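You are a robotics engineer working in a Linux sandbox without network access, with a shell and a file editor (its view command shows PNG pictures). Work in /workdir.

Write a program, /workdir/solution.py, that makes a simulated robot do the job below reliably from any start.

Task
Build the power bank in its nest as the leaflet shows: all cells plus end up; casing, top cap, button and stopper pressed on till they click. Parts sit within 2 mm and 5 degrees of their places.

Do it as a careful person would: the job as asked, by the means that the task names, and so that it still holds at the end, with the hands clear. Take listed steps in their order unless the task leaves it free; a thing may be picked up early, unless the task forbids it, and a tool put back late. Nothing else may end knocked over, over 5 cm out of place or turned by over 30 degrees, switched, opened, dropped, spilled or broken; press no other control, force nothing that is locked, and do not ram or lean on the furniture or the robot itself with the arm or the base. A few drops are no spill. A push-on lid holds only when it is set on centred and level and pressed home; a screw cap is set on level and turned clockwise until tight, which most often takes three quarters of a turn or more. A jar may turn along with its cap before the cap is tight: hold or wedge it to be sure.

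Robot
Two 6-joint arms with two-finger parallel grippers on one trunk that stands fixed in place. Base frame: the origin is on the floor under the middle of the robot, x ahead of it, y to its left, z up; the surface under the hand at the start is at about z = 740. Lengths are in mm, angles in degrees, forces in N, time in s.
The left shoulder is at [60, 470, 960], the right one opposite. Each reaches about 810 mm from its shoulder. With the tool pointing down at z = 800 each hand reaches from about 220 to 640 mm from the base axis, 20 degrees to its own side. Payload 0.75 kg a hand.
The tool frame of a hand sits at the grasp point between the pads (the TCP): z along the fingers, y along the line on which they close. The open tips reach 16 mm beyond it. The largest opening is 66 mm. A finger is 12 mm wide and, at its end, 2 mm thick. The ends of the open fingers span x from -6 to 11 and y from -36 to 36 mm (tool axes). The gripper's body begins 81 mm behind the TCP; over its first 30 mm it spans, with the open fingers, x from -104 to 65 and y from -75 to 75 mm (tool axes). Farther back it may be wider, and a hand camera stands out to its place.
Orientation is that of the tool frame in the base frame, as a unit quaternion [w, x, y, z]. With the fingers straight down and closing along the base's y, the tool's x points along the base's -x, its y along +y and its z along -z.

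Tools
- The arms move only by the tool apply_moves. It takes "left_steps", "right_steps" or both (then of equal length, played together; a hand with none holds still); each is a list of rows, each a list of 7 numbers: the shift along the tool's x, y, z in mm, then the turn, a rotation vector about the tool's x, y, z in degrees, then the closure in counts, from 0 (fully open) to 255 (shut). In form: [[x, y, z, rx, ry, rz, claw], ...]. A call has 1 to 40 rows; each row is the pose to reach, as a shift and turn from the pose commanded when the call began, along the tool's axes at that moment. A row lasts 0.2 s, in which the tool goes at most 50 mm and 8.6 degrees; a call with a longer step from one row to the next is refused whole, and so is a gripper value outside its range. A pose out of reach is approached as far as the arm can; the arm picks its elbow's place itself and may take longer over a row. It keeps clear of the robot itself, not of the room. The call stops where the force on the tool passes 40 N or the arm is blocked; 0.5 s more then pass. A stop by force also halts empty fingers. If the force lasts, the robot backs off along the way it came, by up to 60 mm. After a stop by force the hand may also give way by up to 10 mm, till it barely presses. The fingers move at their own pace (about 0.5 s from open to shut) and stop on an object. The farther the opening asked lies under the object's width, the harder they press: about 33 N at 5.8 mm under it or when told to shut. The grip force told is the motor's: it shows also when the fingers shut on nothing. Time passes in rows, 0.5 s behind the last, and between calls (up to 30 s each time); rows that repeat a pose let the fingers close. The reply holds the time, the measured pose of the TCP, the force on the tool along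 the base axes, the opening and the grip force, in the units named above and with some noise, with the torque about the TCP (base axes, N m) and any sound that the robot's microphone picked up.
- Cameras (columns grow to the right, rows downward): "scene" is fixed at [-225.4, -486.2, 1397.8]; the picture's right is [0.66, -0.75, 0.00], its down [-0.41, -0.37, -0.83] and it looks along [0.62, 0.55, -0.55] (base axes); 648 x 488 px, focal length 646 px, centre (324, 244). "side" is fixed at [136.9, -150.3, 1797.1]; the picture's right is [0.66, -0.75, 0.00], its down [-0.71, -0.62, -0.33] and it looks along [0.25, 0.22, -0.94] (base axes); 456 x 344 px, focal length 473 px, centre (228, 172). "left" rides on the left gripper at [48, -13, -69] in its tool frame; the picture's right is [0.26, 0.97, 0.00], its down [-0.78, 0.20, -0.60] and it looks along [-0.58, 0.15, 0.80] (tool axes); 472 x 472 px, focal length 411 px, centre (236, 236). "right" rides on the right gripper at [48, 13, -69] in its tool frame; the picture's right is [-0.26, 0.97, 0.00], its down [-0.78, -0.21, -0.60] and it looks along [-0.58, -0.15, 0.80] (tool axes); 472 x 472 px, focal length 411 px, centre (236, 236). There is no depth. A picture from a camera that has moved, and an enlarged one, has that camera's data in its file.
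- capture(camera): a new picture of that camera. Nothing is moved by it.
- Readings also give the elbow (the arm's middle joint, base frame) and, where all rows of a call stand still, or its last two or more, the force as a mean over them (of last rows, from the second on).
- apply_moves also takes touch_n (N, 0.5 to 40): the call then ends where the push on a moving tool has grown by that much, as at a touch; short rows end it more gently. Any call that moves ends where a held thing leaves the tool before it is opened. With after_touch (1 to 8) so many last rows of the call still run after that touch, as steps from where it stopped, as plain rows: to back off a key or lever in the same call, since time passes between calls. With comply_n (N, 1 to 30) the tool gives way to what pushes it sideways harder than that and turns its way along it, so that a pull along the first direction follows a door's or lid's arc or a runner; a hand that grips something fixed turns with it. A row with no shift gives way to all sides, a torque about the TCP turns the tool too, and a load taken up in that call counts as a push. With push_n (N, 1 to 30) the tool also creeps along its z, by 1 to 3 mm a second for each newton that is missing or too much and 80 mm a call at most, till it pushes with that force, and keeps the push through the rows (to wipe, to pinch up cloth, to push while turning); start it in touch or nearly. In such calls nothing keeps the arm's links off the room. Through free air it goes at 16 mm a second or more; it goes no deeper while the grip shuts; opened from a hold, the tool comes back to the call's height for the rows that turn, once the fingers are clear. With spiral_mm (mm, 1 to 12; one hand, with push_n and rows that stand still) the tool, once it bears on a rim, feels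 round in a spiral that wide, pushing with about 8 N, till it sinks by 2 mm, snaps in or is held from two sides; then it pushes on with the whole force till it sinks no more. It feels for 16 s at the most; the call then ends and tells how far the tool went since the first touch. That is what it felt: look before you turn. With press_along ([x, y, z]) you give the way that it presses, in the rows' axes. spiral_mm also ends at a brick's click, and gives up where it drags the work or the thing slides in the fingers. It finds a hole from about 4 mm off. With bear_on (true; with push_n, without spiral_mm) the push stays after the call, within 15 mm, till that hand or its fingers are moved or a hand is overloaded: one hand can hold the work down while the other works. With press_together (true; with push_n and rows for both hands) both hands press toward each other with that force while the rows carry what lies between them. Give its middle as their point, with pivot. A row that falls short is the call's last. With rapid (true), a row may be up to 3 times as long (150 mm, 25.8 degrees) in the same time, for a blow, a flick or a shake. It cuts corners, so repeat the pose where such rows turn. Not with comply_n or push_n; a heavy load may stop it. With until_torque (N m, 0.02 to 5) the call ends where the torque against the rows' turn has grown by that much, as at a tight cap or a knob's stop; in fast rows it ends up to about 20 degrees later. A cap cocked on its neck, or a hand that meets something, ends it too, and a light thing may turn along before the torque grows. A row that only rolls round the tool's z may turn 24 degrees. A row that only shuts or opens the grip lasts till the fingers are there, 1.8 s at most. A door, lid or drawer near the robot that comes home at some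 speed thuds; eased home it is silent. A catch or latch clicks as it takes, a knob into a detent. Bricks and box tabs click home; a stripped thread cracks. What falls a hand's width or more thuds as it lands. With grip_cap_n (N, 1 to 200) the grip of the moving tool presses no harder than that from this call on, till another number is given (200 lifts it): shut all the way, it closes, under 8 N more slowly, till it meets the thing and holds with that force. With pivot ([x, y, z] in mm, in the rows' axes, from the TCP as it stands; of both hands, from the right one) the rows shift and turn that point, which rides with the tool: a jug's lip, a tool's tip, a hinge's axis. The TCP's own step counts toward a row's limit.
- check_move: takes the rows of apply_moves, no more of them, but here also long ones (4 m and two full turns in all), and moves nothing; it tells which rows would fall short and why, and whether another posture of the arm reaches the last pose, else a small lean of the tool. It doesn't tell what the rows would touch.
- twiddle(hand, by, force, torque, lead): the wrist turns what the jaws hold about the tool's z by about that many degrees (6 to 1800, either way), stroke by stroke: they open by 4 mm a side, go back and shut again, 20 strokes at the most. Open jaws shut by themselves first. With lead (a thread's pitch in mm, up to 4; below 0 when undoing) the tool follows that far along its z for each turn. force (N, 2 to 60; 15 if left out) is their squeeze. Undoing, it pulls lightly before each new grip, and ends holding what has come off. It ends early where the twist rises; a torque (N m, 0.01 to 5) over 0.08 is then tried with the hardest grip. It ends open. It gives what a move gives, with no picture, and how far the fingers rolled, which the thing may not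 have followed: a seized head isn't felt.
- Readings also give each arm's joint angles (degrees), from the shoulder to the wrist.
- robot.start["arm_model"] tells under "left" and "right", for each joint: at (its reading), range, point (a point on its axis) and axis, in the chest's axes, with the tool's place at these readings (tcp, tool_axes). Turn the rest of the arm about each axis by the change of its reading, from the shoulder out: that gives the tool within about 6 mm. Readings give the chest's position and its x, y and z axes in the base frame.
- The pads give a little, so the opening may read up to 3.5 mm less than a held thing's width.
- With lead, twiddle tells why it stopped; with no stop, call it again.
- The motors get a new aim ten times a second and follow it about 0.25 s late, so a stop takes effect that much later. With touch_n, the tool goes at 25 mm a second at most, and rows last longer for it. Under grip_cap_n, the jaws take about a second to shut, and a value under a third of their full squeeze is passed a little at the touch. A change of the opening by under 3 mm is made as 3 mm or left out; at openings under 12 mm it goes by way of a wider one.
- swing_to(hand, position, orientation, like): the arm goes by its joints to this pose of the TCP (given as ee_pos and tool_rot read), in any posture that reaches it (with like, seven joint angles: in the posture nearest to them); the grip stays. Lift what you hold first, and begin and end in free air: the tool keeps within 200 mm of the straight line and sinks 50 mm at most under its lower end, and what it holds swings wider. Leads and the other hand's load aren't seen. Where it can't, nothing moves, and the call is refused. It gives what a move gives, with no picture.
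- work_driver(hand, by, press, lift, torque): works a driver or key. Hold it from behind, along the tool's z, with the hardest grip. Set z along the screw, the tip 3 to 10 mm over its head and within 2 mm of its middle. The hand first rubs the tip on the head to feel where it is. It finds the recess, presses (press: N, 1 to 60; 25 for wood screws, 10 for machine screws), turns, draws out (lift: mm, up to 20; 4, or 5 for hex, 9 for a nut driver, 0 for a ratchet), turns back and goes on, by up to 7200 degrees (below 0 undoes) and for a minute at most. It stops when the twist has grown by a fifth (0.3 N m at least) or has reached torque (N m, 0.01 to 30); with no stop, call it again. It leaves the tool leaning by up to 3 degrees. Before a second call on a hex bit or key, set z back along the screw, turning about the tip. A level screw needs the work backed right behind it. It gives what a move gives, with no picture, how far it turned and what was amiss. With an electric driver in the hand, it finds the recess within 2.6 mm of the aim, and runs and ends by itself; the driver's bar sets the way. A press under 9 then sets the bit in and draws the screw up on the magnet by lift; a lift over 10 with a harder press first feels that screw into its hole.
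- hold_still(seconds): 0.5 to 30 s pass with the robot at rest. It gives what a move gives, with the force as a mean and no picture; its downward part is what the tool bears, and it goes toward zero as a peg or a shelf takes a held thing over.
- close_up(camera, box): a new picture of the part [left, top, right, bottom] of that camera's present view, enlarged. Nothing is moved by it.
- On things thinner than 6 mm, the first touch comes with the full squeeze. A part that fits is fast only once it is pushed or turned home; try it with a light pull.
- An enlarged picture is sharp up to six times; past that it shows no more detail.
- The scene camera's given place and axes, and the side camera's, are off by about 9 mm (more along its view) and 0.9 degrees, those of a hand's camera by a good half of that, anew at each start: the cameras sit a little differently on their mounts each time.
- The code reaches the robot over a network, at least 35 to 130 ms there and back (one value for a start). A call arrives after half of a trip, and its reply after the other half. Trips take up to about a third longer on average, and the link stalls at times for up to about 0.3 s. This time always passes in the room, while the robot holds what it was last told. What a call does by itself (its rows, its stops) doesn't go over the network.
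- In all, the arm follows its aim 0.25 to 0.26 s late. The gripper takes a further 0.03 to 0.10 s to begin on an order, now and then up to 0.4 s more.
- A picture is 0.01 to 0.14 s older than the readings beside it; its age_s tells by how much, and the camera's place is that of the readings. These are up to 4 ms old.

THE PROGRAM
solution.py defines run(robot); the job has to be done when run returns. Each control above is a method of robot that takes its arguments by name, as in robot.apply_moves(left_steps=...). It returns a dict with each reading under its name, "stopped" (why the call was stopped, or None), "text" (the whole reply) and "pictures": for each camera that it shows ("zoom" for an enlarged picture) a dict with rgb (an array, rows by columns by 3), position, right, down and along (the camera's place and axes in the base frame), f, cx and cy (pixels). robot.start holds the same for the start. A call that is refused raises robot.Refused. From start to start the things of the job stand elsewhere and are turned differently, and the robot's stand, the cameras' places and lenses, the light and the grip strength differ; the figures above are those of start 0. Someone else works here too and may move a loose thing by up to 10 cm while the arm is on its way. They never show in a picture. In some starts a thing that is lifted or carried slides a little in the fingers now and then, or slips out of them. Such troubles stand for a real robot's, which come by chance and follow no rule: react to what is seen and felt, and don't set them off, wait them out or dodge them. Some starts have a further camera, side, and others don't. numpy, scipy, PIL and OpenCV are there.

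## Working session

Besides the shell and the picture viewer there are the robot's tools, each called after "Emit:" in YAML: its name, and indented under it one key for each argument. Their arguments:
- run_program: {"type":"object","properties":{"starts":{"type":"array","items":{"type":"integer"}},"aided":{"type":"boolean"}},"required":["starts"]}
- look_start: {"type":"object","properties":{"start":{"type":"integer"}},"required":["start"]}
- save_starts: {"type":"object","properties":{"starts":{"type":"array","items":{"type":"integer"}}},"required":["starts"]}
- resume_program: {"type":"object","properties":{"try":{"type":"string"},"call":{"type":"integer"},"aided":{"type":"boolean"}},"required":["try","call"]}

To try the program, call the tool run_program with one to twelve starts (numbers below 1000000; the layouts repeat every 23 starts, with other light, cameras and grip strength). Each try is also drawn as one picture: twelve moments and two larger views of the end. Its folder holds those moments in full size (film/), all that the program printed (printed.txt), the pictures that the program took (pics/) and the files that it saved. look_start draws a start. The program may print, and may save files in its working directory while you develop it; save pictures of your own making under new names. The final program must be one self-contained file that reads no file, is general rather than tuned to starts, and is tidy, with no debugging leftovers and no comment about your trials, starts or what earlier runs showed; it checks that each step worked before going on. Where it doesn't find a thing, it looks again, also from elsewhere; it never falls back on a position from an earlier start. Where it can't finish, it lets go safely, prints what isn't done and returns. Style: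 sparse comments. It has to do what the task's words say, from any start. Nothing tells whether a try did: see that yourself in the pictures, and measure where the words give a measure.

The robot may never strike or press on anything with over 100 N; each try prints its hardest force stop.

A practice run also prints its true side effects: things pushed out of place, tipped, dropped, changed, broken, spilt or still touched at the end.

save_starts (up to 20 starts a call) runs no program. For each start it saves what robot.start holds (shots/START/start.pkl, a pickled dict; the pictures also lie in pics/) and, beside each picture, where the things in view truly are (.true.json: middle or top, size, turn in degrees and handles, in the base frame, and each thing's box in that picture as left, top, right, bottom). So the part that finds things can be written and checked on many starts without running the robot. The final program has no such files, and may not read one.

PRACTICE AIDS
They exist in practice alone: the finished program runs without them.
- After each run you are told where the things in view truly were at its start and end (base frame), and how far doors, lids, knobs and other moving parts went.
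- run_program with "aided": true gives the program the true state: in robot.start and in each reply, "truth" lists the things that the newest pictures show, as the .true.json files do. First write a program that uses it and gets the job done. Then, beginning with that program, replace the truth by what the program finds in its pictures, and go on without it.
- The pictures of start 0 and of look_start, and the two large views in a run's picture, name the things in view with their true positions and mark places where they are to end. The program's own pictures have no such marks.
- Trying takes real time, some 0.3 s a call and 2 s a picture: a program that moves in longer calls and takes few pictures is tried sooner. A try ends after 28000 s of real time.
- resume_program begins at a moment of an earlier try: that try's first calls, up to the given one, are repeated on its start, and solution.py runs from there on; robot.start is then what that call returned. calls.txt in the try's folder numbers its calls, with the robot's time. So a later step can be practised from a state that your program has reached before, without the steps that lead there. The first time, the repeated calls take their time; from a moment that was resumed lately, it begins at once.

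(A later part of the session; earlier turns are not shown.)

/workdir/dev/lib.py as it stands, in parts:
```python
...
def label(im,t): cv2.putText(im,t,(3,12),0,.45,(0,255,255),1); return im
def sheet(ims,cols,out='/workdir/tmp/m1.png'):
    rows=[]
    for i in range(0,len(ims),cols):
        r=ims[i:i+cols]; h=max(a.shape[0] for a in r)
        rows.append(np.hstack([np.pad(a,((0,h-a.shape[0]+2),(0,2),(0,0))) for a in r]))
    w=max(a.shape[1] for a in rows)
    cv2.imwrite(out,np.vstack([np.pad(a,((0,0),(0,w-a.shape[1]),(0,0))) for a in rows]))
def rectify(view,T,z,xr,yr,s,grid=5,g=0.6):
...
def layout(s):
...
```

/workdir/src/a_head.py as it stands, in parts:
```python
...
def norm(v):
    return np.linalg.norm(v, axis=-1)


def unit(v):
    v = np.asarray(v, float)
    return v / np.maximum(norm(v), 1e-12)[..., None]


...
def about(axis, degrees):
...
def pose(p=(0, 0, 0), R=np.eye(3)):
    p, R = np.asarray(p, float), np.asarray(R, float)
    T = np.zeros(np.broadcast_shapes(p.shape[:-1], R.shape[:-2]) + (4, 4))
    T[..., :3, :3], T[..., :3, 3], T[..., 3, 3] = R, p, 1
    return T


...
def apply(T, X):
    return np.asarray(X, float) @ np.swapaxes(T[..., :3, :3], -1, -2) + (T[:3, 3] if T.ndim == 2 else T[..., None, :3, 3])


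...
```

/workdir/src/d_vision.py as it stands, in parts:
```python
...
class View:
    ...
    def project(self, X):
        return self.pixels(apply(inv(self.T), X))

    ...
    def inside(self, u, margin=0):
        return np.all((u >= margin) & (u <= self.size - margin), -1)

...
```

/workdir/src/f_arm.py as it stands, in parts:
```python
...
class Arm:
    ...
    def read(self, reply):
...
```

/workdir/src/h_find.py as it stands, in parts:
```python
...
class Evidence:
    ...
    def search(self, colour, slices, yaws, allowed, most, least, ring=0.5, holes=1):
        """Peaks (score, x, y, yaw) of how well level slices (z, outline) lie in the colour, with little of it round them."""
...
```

```bash
cd /workdir; ls start0/pics runs | head -60; ls tmp | head -60; cat dev/lib.py | head -100
```

```text
runs:
003_start16
004_start7
005_start7
006_start15
006_start17
007_start7
008_start13
008_start2
008_start21
008_start22
009_start20
009_start3
010_start120
010_start3
011_start120
011_start3
012_start120
012_start3
013_start3
014_start3
015_start0
015_start1
015_start10
015_start11
015_start2
015_start3
015_start4
015_start5
015_start6
015_start7
015_start8
015_start9
016_start0
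016_start1
017_start10
017_start11
017_start12
017_start2
017_start3
017_start4
017_start5
017_start6
017_start7
017_start8
017_start9
018_start13
018_start14
018_start15
018_start16
018_start17
018_start18
018_start19
018_start20
018_start21
018_start22
019_start22
020_start22
021_start22
022_start13
P2.json
a.txt
b.txt
bundle.pkl
bundle1.pkl
bundle2.pkl
cal0.pkl
cal1.pkl
cal10.pkl
cal11.pkl
cal12.pkl
cal13.pkl
cal14.pkl
cal15.pkl
cal16.pkl
cal17.pkl
cal18.pkl
cal19.pkl
cal2.pkl
cal20.pkl
cal21.pkl
cal22.pkl
cal3.pkl
cal4.pkl
cal5.pkl
cal6.pkl
cal7.pkl
cal8.pkl
cal9.pkl
det0.pkl
det1.pkl
det10.pkl
det11.pkl
det12.pkl
det13.pkl
det14.pkl
det15.pkl
det16.pkl
det17.pkl
det18.pkl
det19.pkl
det2.pkl
det20.pkl
det21.pkl
det22.pkl
det3.pkl
det4.pkl
det5.pkl
det6.pkl
det7.pkl
det8.pkl
det9.pkl
e1.pkl
e2.pkl
e3.pkl
e3_0.pkl
e3_1.pkl
e4.pkl
fit2.pkl
log.pkl
import glob,pickle,time,sys,os,json
for _f in sorted(glob.glob('/workdir/src/*.py')): exec(compile(open(_f).read(),_f,'exec'))
np.set_printoptions(precision=2,suppress=True,linewidth=200)
def load(n): return pickle.load(open('/workdir/tmp/'+n+'.pkl','rb'))
def overlay(view,bodies,others=(),sc=2,g=0.6,crop=True,pad=15,size=None):
    X,u,n,st=visible_edges(view,list(bodies),list(others),1500)
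    im=np.ascontiguousarray(view.rgb[...,::-1]); im=(255*(im/255.)**g).astype(np.uint8)
    lo=np.zeros(2,int)
    if crop and len(u):
        lo=np.maximum(u.min(0)-pad,0).astype(int); hi=np.minimum(u.max(0)+pad,view.size).astype(int); im=im[lo[1]:hi[1],lo[0]:hi[0]]
    if size: sc=size/max(im.shape[:2])
    im=cv2.resize(im,None,fx=sc,fy=sc,interpolation=cv2.INTER_CUBIC)
    if len(u):
        o,s=edge_candidates(view,u,n,st,3); ok=(s*np.exp(-.5*(o/.8)**2)).max(1)>.3
        for p,k in zip((u-lo)*sc,ok):
            x,y=int(p[0]),int(p[1]); im[max(y-1,0):y+1,max(x-1,0):x+1]=(0,255,0) if k else (0,0,255)
    return im
def label(im,t): cv2.putText(im,t,(3,12),0,.45,(0,255,255),1); return im
def sheet(ims,cols,out='/workdir/tmp/m1.png'):
    rows=[]
    for i in range(0,len(ims),cols):
        r=ims[i:i+cols]; h=max(a.shape[0] for a in r)
        rows.append(np.hstack([np.pad(a,((0,h-a.shape[0]+2),(0,2),(0,0))) for a in r]))
    w=max(a.shape[1] for a in rows)
    cv2.imwrite(out,np.vstack([np.pad(a,((0,0),(0,w-a.shape[1]),(0,0))) for a in rows]))
def rectify(view,T,z,xr,yr,s,grid=5,g=0.6):
    u=(np.arange(xr[0]*s,xr[1]*s)+.5)/s; v=(np.arange(yr[1]*s,yr[0]*s,-1)-.5)/s
    X=apply(T,np.stack(np.broadcast_arrays(u[None],v[:,None],z),-1))
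    q=(view.project(X)-.5).astype(np.float32)
    im=cv2.remap(np.ascontiguousarray(view.rgb[...,::-1]),q[...,0],q[...,1],cv2.INTER_CUBIC); im=(255*(im/255.)**g).astype(np.uint8); o=im.copy()
    for a in range(int(np.ceil(xr[0]/grid))*grid,int(xr[1]),grid):
        x=int((a-xr[0])*s); cv2.line(o,(x,0),(x,9999),(0,0,255),1); [cv2.putText(k,str(a),(x+1,10),0,.35,(255,0,0),1) for k in(im,o)]
    for a in range(int(np.ceil(yr[0]/grid))*grid,int(yr[1]),grid):
        x=int((yr[1]-a)*s); cv2.line(o,(0,x),(9999,x),(0,0,255),1); [cv2.putText(k,str(a),(0,x-1),0,.35,(255,0,0),1) for k in(im,o)]
    return cv2.addWeighted(im,.75,o,.25,0)
I4=np.eye(4)
def survey(s):
    f=glob.glob('/workdir/runs/01[678]_start%d/survey.pkl'%s)[0]
    st,P,L=pickle.load(open(f,'rb'))
    for p in P: p['pic']['rgb']=cv2.imdecode(p['pic']['rgb'],1)
    return st,P
def shots_of(s):
    st,P=survey(s); A=[Arm(n,st) for n in('left','right')]; S=[]
    for p in P:
        k=int(p['arm']=='right'); A[k].q=p['q'][k]; A[k].width=p['w']; S.append(Shot(p['pic'],A[k])); S[-1].tag=p['tag']
    T={}
    for p in P:
        for t in p['truth']: T[(t['name'],tuple(t['centre']))]=t
    return A,S,list(T.values())
KIND={'bottom cap':'bottom cap','green contact plate':'green plate','black cell holder':'black holder','round cell':'cell','orange cell holder':'orange holder','red contact plate':'red plate','control board':'board','outer casing':'casing','top cap':'top cap','power button':'button','dust stopper':'stopper'}
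def calibrated(s,verbose=False):
    A,S,T=shots_of(s)
    F=[(sh,sight_nest(sh)) for sh in S[:12]]; F=[x for x in F if x[1]]
    nest=Thing('nest',levelled(max(F,key=lambda x:x[1].score)[1].T,750))
    G=[Sighting(sh,nest,f) for sh,f in F]; anch={nest:(nest.T,spread((100,100,.2),(.05,.05,20)))}
    calibrate(A,G,anch); sc=[]
    for sh in S[12:]:
        sh.place(); f=sight_nest(sh,nest); sc.append(f.score if f else 0)
        if f: G.append(Sighting(sh,nest,f)); calibrate(A,G,anch)
    for sh in S: sh.place()
    if verbose: print(s,'nest',nest.T[:2,3],'sc',np.array(sc),'misfit',np.array([g.misfit for g in G]).round(0))
    return A,S,T,nest,G,anch
def cached(s):
    f='/workdir/tmp/cal%d.pkl'%s
    A,S,T=shots_of(s)
    if not os.path.exists(f):
        A2,_,_,nest,G,anch=calibrated(s); pickle.dump(([(a.error,a.doubt) for a in A2],nest.T,nest.cov),open(f,'wb'))
    E,NT,NC=pickle.load(open(f,'rb'))
    for a,e in zip(A,E): a.error,a.doubt=e
    for sh in S: sh.place()
    return A,S,T,Thing('nest',NT,NC)
def layout(s):
    A,S,T,nest=cached(s)
    D=[Thing(k,X) for k,X in pickle.load(open('/workdir/tmp/det%d.pkl'%s,'rb'))]
    F=[d for d in D if d.kind not in KINDS]; L=[d for d in D if d.kind in KINDS]
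    for p in L:
        t=min([t for t in T if KIND.get(t['name'])==p.kind],key=lambda t:norm(p.middle()-t['centre']))
        if p.kind in('button','stopper'): p.T=resting(p.mesh,about(2,t['yaw'])@about(0,t['tilt']),*p.middle()[:2],t['foot_top_z'][0])
        if p.kind=='casing':
            p.T=max((p.T@centred(p.mesh)@pose(R=R)@inv(centred(p.mesh)) for R in KINDS['casing'].twins),key=lambda X:-X[2,1]+X[2,2]+about(2,t['yaw'])[:,0]@X[:3,0])
        if p.kind in('green plate','red plate','board'): p.T=levelled(p.T,753); F.append(Thing('riser',p.T))
    return A,S,T,nest,F,L
def rec(run,call):
    d=pickle.load(open(glob.glob('/workdir/runs/%s*/shots/%04d.pkl'%(run,call))[0],'rb'))
    v=Shot.__new__(Shot); v.rgb=cv2.imdecode(d['rgb'],1); v.f,v.centre,v.T=d['f'],d['centre'],d['T']; v.size=np.array(v.rgb.shape[1::-1]); v.soft=cv2.GaussianBlur(v.rgb.astype(np.float32),(0,0),0.7)
    F=[(m,T) for a in d['fingers'] for m,T in zip(FINGERS.values(),a)]; v.fingers=lambda:F; v.d=d; v.masks={}; v.balance=np.ones(3,np.float32)
    v.all=[(k,T) for k,T in d['things']+d['load']]
    v.near=lambda kind,X=None:min((T for k,T in v.all if k==kind),key=lambda T:norm(T[:3,3]-(X if X is not None else [T2 for k2,T2 in v.all if k2=='nest'][0][:3,3])))
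    v.others=lambda T0:[(SHAPES[k],T) for k,T in v.all if T is not T0 and k not in('leaflet','box','narrow mat','riser') and norm(T[:3,3]-T0[:3,3])<130]
    return v
def wire(view,bodies,others,box,sc,g=.55):
    """magnified crop with thin model edges"""
    X,u,n,st=visible_edges(view,list(bodies),list(others),6000)
    x0,y0,x1,y1=map(int,box); im=np.ascontiguousarray(view.rgb[max(y0,0):y1,max(x0,0):x1,::-1]); im=cv2.resize((255*(im/255.)**g).astype(np.uint8),None,fx=sc,fy=sc,interpolation=cv2.INTER_CUBIC)
    for p in (u-(max(x0,0),max(y0,0)))*sc: cv2.circle(im,(int(p[0]),int(p[1])),1,(0,0,255),-1)
    return im
```

View /workdir/start0/pics/000_scene.png

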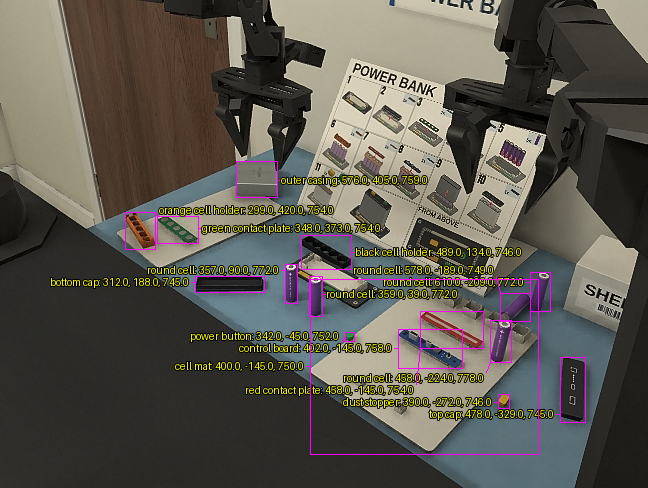

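```bash
cd /workdir; ls runs/003_start16 runs/004_start7 runs/005_start7 runs/006_start15 runs/007_start7| head -80; ls tmp/*.png | head -50
```

```text
runs/003_start16:
calls.txt
film
film.png
pics
printed.txt
solution.py

runs/004_start7:
calls.txt
film
film.png
pics
printed.txt
solution.py

runs/005_start7:
calls.txt
film
film.png
pics
printed.txt
solution.py

runs/006_start15:
calls.txt
film
film.png
pics
printed.txt
solution.py

runs/007_start7:
calls.txt
film
film.png
pics
printed.txt
solution.py
tmp/m1.png
tmp/m2.png
```

```bash
cd /workdir; ls runs/003_start16/pics | head -50; grep -n "leaflet\|close_up" runs/003_start16/solution.py | head; grep -l -i leaflet runs/*/solution.py | head
```

```text
000_left.json
000_left.png
000_right.json
000_right.png
000_scene.json
000_scene.png
000_side.json
000_side.png
001_zoom.json
001_zoom.png
002_zoom.json
002_zoom.png
003_zoom.json
003_zoom.png
004_zoom.json
004_zoom.png
005_zoom.json
005_zoom.png
006_zoom.json
006_zoom.png
007_zoom.json
007_zoom.png
008_zoom.json
008_zoom.png
5:    r=robot.close_up(camera='scene',box=[0,10,280,275]); print(time.time()-t, r.keys(), r['text'])
8:        t=time.time(); r=robot.close_up(camera='scene',box=b); print(time.time()-t,r['time'] if 'time' in r else None, r['pictures']['zoom']['rgb'].shape)
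runs/019_start22/solution.py
runs/020_start22/solution.py
runs/021_start22/solution.py
runs/022_start13/solution.py
runs/022_start22/solution.py
runs/022_start3/solution.py
runs/023_start13/solution.py
runs/023_start3/solution.py
runs/024_start3/solution.py
runs/025_start3/solution.py
```

```bash
cd /workdir; python3 -c "
import cv2,glob,numpy as np
ims=[cv2.resize(cv2.imread(f),(500,420)) for f in sorted(glob.glob('runs/003_start16/pics/00[1-8]_zoom.png'))]
ims.append(ims[0]*0)
cv2.imwrite('tmp/m1.png',np.vstack([np.hstack(ims[i:i+3]) for i in (0,3,6)]))"
```

```text
(no output)
```

View /workdir/tmp/m1.png

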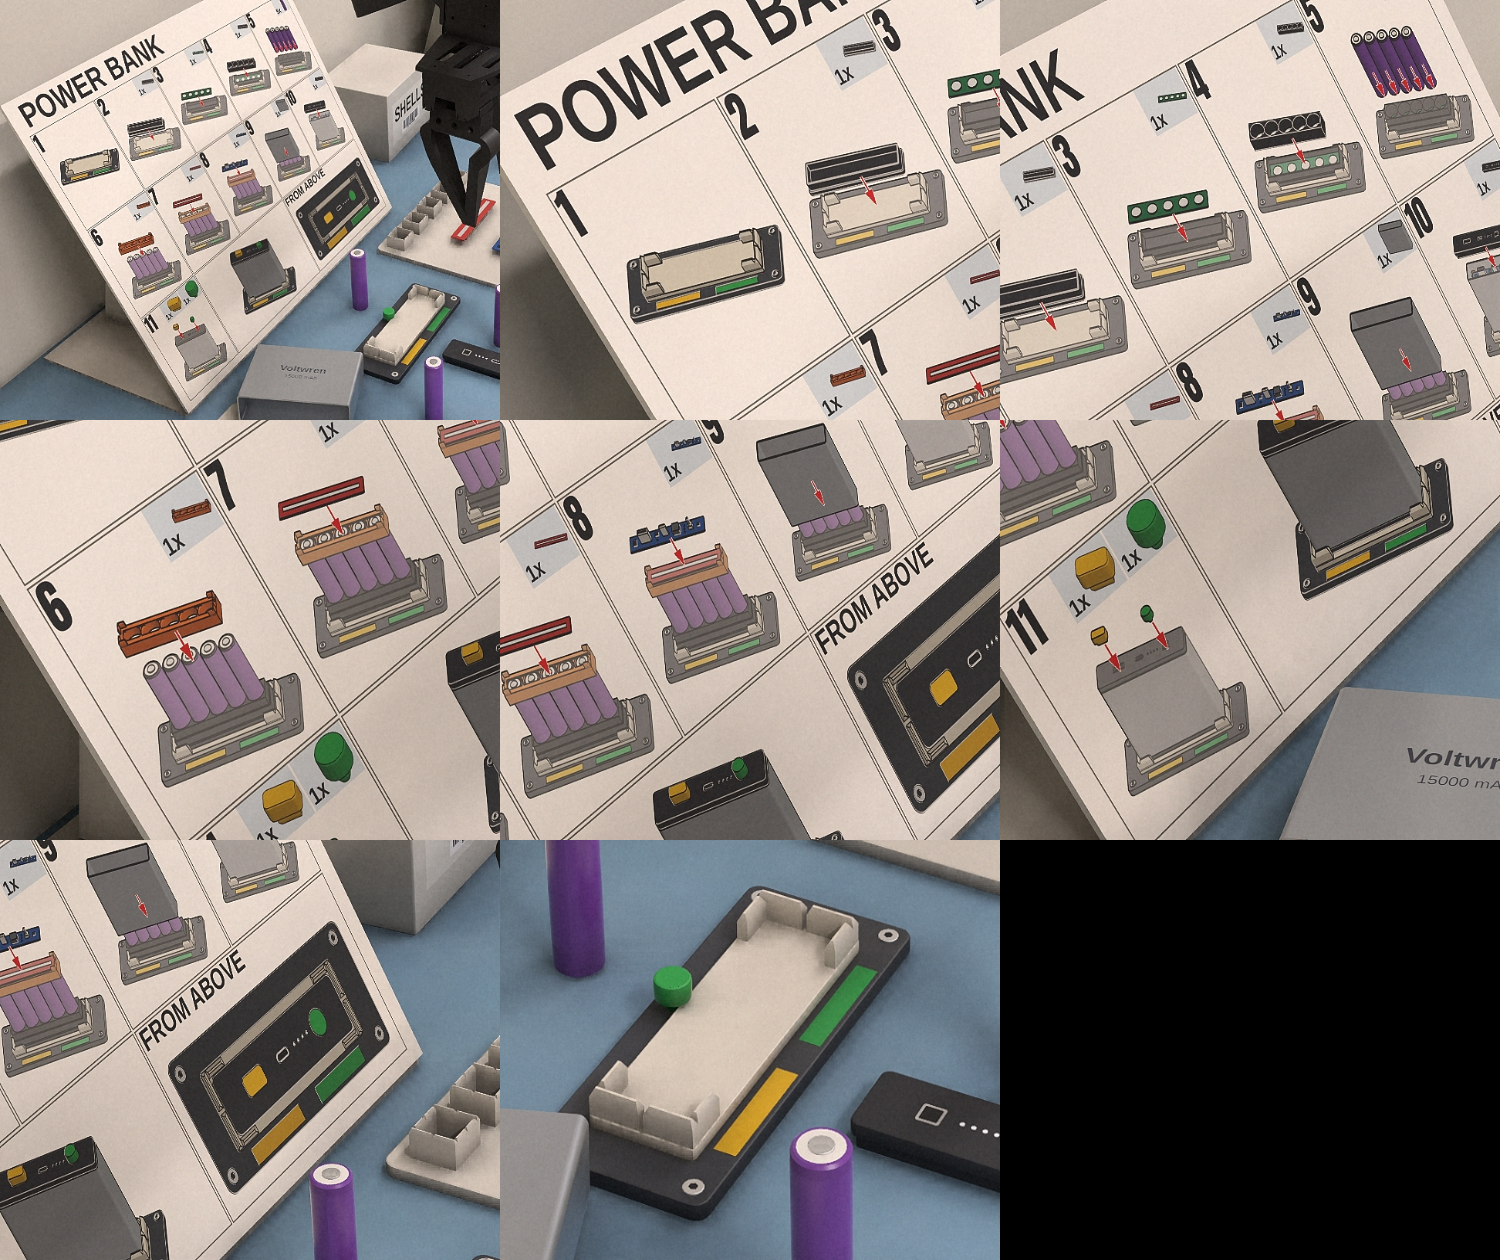

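```bash
cd /workdir; grep -h "fit#" runs/023_start13/log.txt runs/023_start3/log.txt | python3 -c "
import sys,re,collections
D=collections.defaultdict(list)
for l in sys.stdin:
    m=re.search(r'fit#\d+ (.*?) s([\d.]+) n(\d+)',l); D[m[1]].append(m[2][1:]+'/'+m[3])
for k,v in D.items(): print(k,' '.join(v[:44]))
"
cat > dev/t41.py <<'E'
exec(open('/workdir/dev/lib.py').read())
ims=[]
for s in (0,4,8,14,15,20):
    A,S,T,nest,F,L=layout(s)
    for p in L:
        if p.kind=='cell' and abs(p.T[2,2])<.5:
            for z,sg in((0,-1),(65,1)):
                X=apply(p.T,(0,0,z)); w=[(unit(sh.T[:3,3]-X)@p.T[:3,2]*sg/norm(sh.T[:3,3]-X)*(sh.inside(sh.project(X),25)),k) for k,sh in enumerate(S)]
                sh=S[max(w)[1]]; u=sh.project(X).astype(int); r=int(16*sh.f/norm(sh.T[:3,3]-X))
                im=sh.rgb[max(u[1]-r,0):u[1]+r,max(u[0]-r,0):u[0]+r,::-1]
                ims.append(label(cv2.resize(im,(160,160),interpolation=cv2.INTER_CUBIC),'%d %d'%(s,sg)))
sheet(ims,8)
E
OMP_NUM_THREADS=1 timeout 300 python3 dev/t41.py
```

```text
bottom cap .72/287 .71/471 .58/186 .41/547 .43/497 .45/544 .55/180 .54/222 .50/150 .49/154 .48/137 .48/132 .43/352 .66/141 .43/213 .60/168 .40/127 .31/15 .37/236 .39/225 .45/76 .74/219 .75/390 .62/174 .50/500 .48/471 .55/535 .56/127 .53/222 .34/228 .40/354 .68/142 .50/181 .52/84 .56/132 .41/154 .54/231 .58/226 .53/76
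nest .56/133 .54/370 .53/400 .52/417 .63/90 .56/367 .57/407 .56/402
green plate .91/575 .90/1099 .71/514 .40/947 .46/917 .55/900 .55/895 .51/905 .66/721 .85/593 .78/1046 .72/421 .43/858 .48/855 .62/619
black holder .43/463 .40/795 .47/349 .43/700 .46/588 .48/608 .58/292 .60/403 .44/356 .61/358 .62/364 .58/227 .57/348 .59/324 .61/332 .60/99 .52/310 .25/311 .31/304 .07/314 .07/317 .07/295 .38/37 .09/264 .09/212 .09/239 .26/153 .15/225 .15/226 .13/183 .47/126 .09/238 .09/216 .07/216 .61/464 .53/801 .47/351 .44/702 .46/604 .46/715 .62/265 .69/385 .65/387 .63/363
cell .75/199 .68/464 .66/323 .61/496 .61/487 .62/442 .60/514 .79/162 .73/432 .65/329 .53/491 .57/404 .49/492 .67/144 .60/372 .63/298 .57/392 .41/431 .35/400 .54/400 .51/345 .46/433 .83/139 .59/394 .72/266 .69/291 .65/239 .66/383 .78/185 .68/450 .60/306 .45/491 .52/464 .12/433 .72/171 .66/419 .66/304 .66/407 .66/394 .63/444 .67/389 .69/390 .10/430 .77/186
orange holder .67/357 .46/629 .32/254 .41/492 .40/476 .11/526 .08/156 .01/162 .17/101 .04/151 .22/54 .05/132 .12/145 .03/139 .65/352 .51/568 .61/213 .48/436 .47/432 .53/472 .65/128 .47/253 .41/153 .40/147 .40/155 .26/141 .39/133 .75/35 .40/120 .40/126 .39/135 .40/126 .40/121 .37/136
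red plate .88/481 .78/975 .74/448 .47/955 .47/933 .12/898 .94/494 .84/905 .73/397 .52/809 .48/826 .45/833 .45/813 .50/821 .59/946
board .79/498 .57/948 .64/444 .35/824 .38/805 .12/884 .87/493 .77/921 .77/119 .65/534 .31/967 .23/181 .15/648 .22/662 .22/660 .23/659 .23/663 .11/654
casing .44/448 .38/789 .42/377 .41/579 .38/558 .09/414 .07/81 .04/321 .03/220 .04/162 .52/294 .45/467 .68/21 .45/438 .36/760 .43/338 .52/498 .43/546 .17/436 .63/95 .38/351 .37/236 .05/179
top cap .82/336 .78/593 .59/267 .40/566 .49/548 .09/341 .07/153 .27/295 .30/250 .27/211 .16/141 .05/289 .03/242 .01/149 .83/364 .77/595 .51/219 .24/444 .54/471 .22/405 .31/15 .18/228 .15/257 .19/280 .00/0 .02/377 .34/198 .05/138
button .00/102 .00/212 .00/0 .13/97 .09/42 .11/210 .59/99 .28/224 .00/0 .08/16 .00/0 .06/111
stopper .82/103 .61/181 .67/61 .45/145 .44/113 .14/315 .70/127 .37/279 .00/0 .00/81 .00/185 .00/0 .13/128 .02/66 .02/330Traceback (most recent call last):
  File "/workdir/dev/t41.py", line 11, in <module>
    ims.append(label(cv2.resize(im,(160,160),interpolation=cv2.INTER_CUBIC),'%d %d'%(s,sg)))
                     ~~~~~~~~~~^^^^^^^^^^^^^^^^^^^^^^^^^^^^^^^^^^^^^^^^^^^^
cv2.error: OpenCV(4.12.0) /io/opencv/modules/imgproc/src/resize.cpp:4208: error: (-215:Assertion failed) !ssize.empty() in function 'resize'
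```

View /workdir/tmp/m1.png

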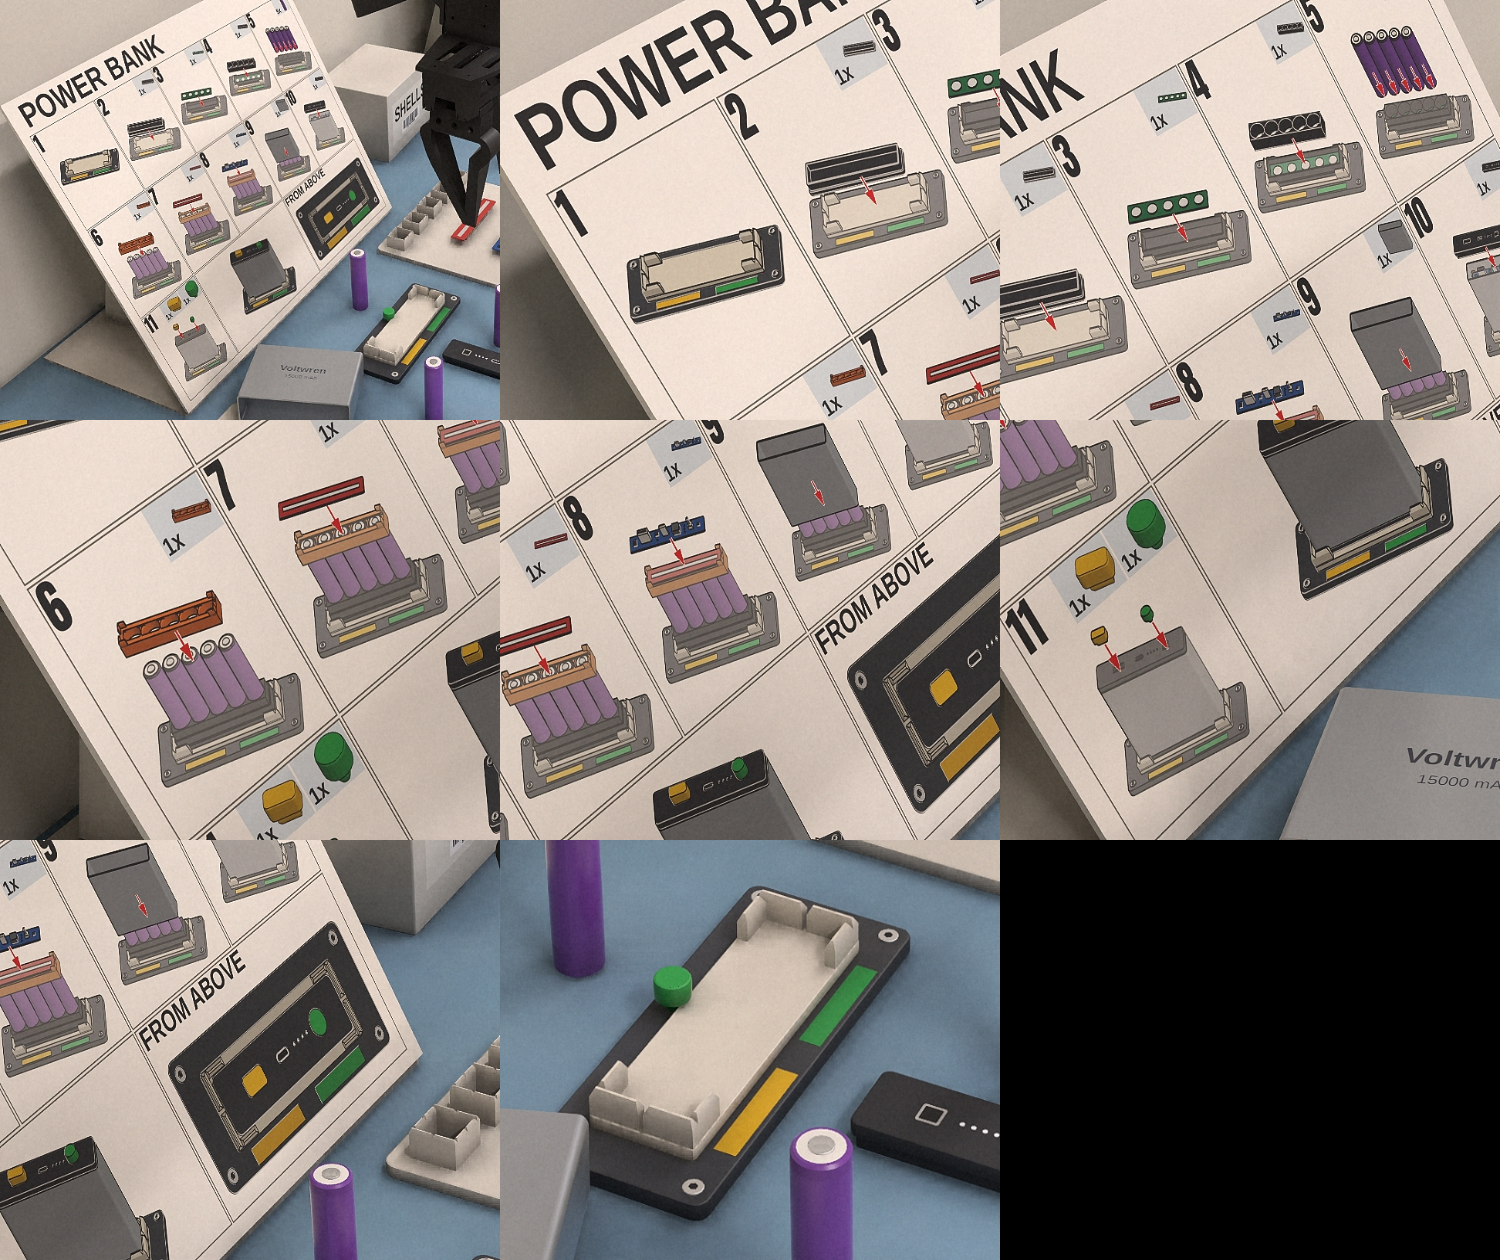

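```bash
cd /workdir; cat > dev/t41.py <<'E'
exec(open('/workdir/dev/lib.py').read())
ims=[];lab=[]
for s in (0,4,8,14,15,20,13):
    A,S,T,nest,F,L=layout(s)
    for p in L:
        if p.kind=='cell' and abs(p.T[2,2])<.5:
            for z,sg in((0,-1),(65,1)):
                X=apply(p.T,(0,0,z)); w=[(unit(sh.T[:3,3]-X)@p.T[:3,2]*sg/norm(sh.T[:3,3]-X) if sh.inside(sh.project(X),25) else -9,k) for k,sh in enumerate(S)]
                sh=S[max(w)[1]]; u=sh.project(X).astype(int); r=int(16*sh.f/norm(sh.T[:3,3]-X))
                im=sh.rgb[max(u[1]-r,0):u[1]+r,max(u[0]-r,0):u[0]+r,::-1]
                ims.append(label(cv2.resize(im,(120,120),interpolation=cv2.INTER_CUBIC),'%d %d'%(s,sg)))
        if p.kind=='casing' and s in(0,8,13):
            n=-p.T[:3,1]; X=apply(p.T,(0,-14.2,41)); sh=max(S,key=lambda sh:unit(sh.T[:3,3]-X)@n/norm(sh.T[:3,3]-X) if sh.inside(sh.project(X),60) else -9)
            lab.append(rectify(sh,p.T@pose((0,-14.2,41),about(0,90)),0,(-55,55),(-41,41),3,10))
sheet(ims,8); a=cv2.imread('/workdir/tmp/m1.png'); sheet(lab,3); b=cv2.imread('/workdir/tmp/m1.png'); sheet([a,b],1)
E
OMP_NUM_THREADS=1 timeout 300 python3 dev/t41.py && echo ok
```

```text
ok
```

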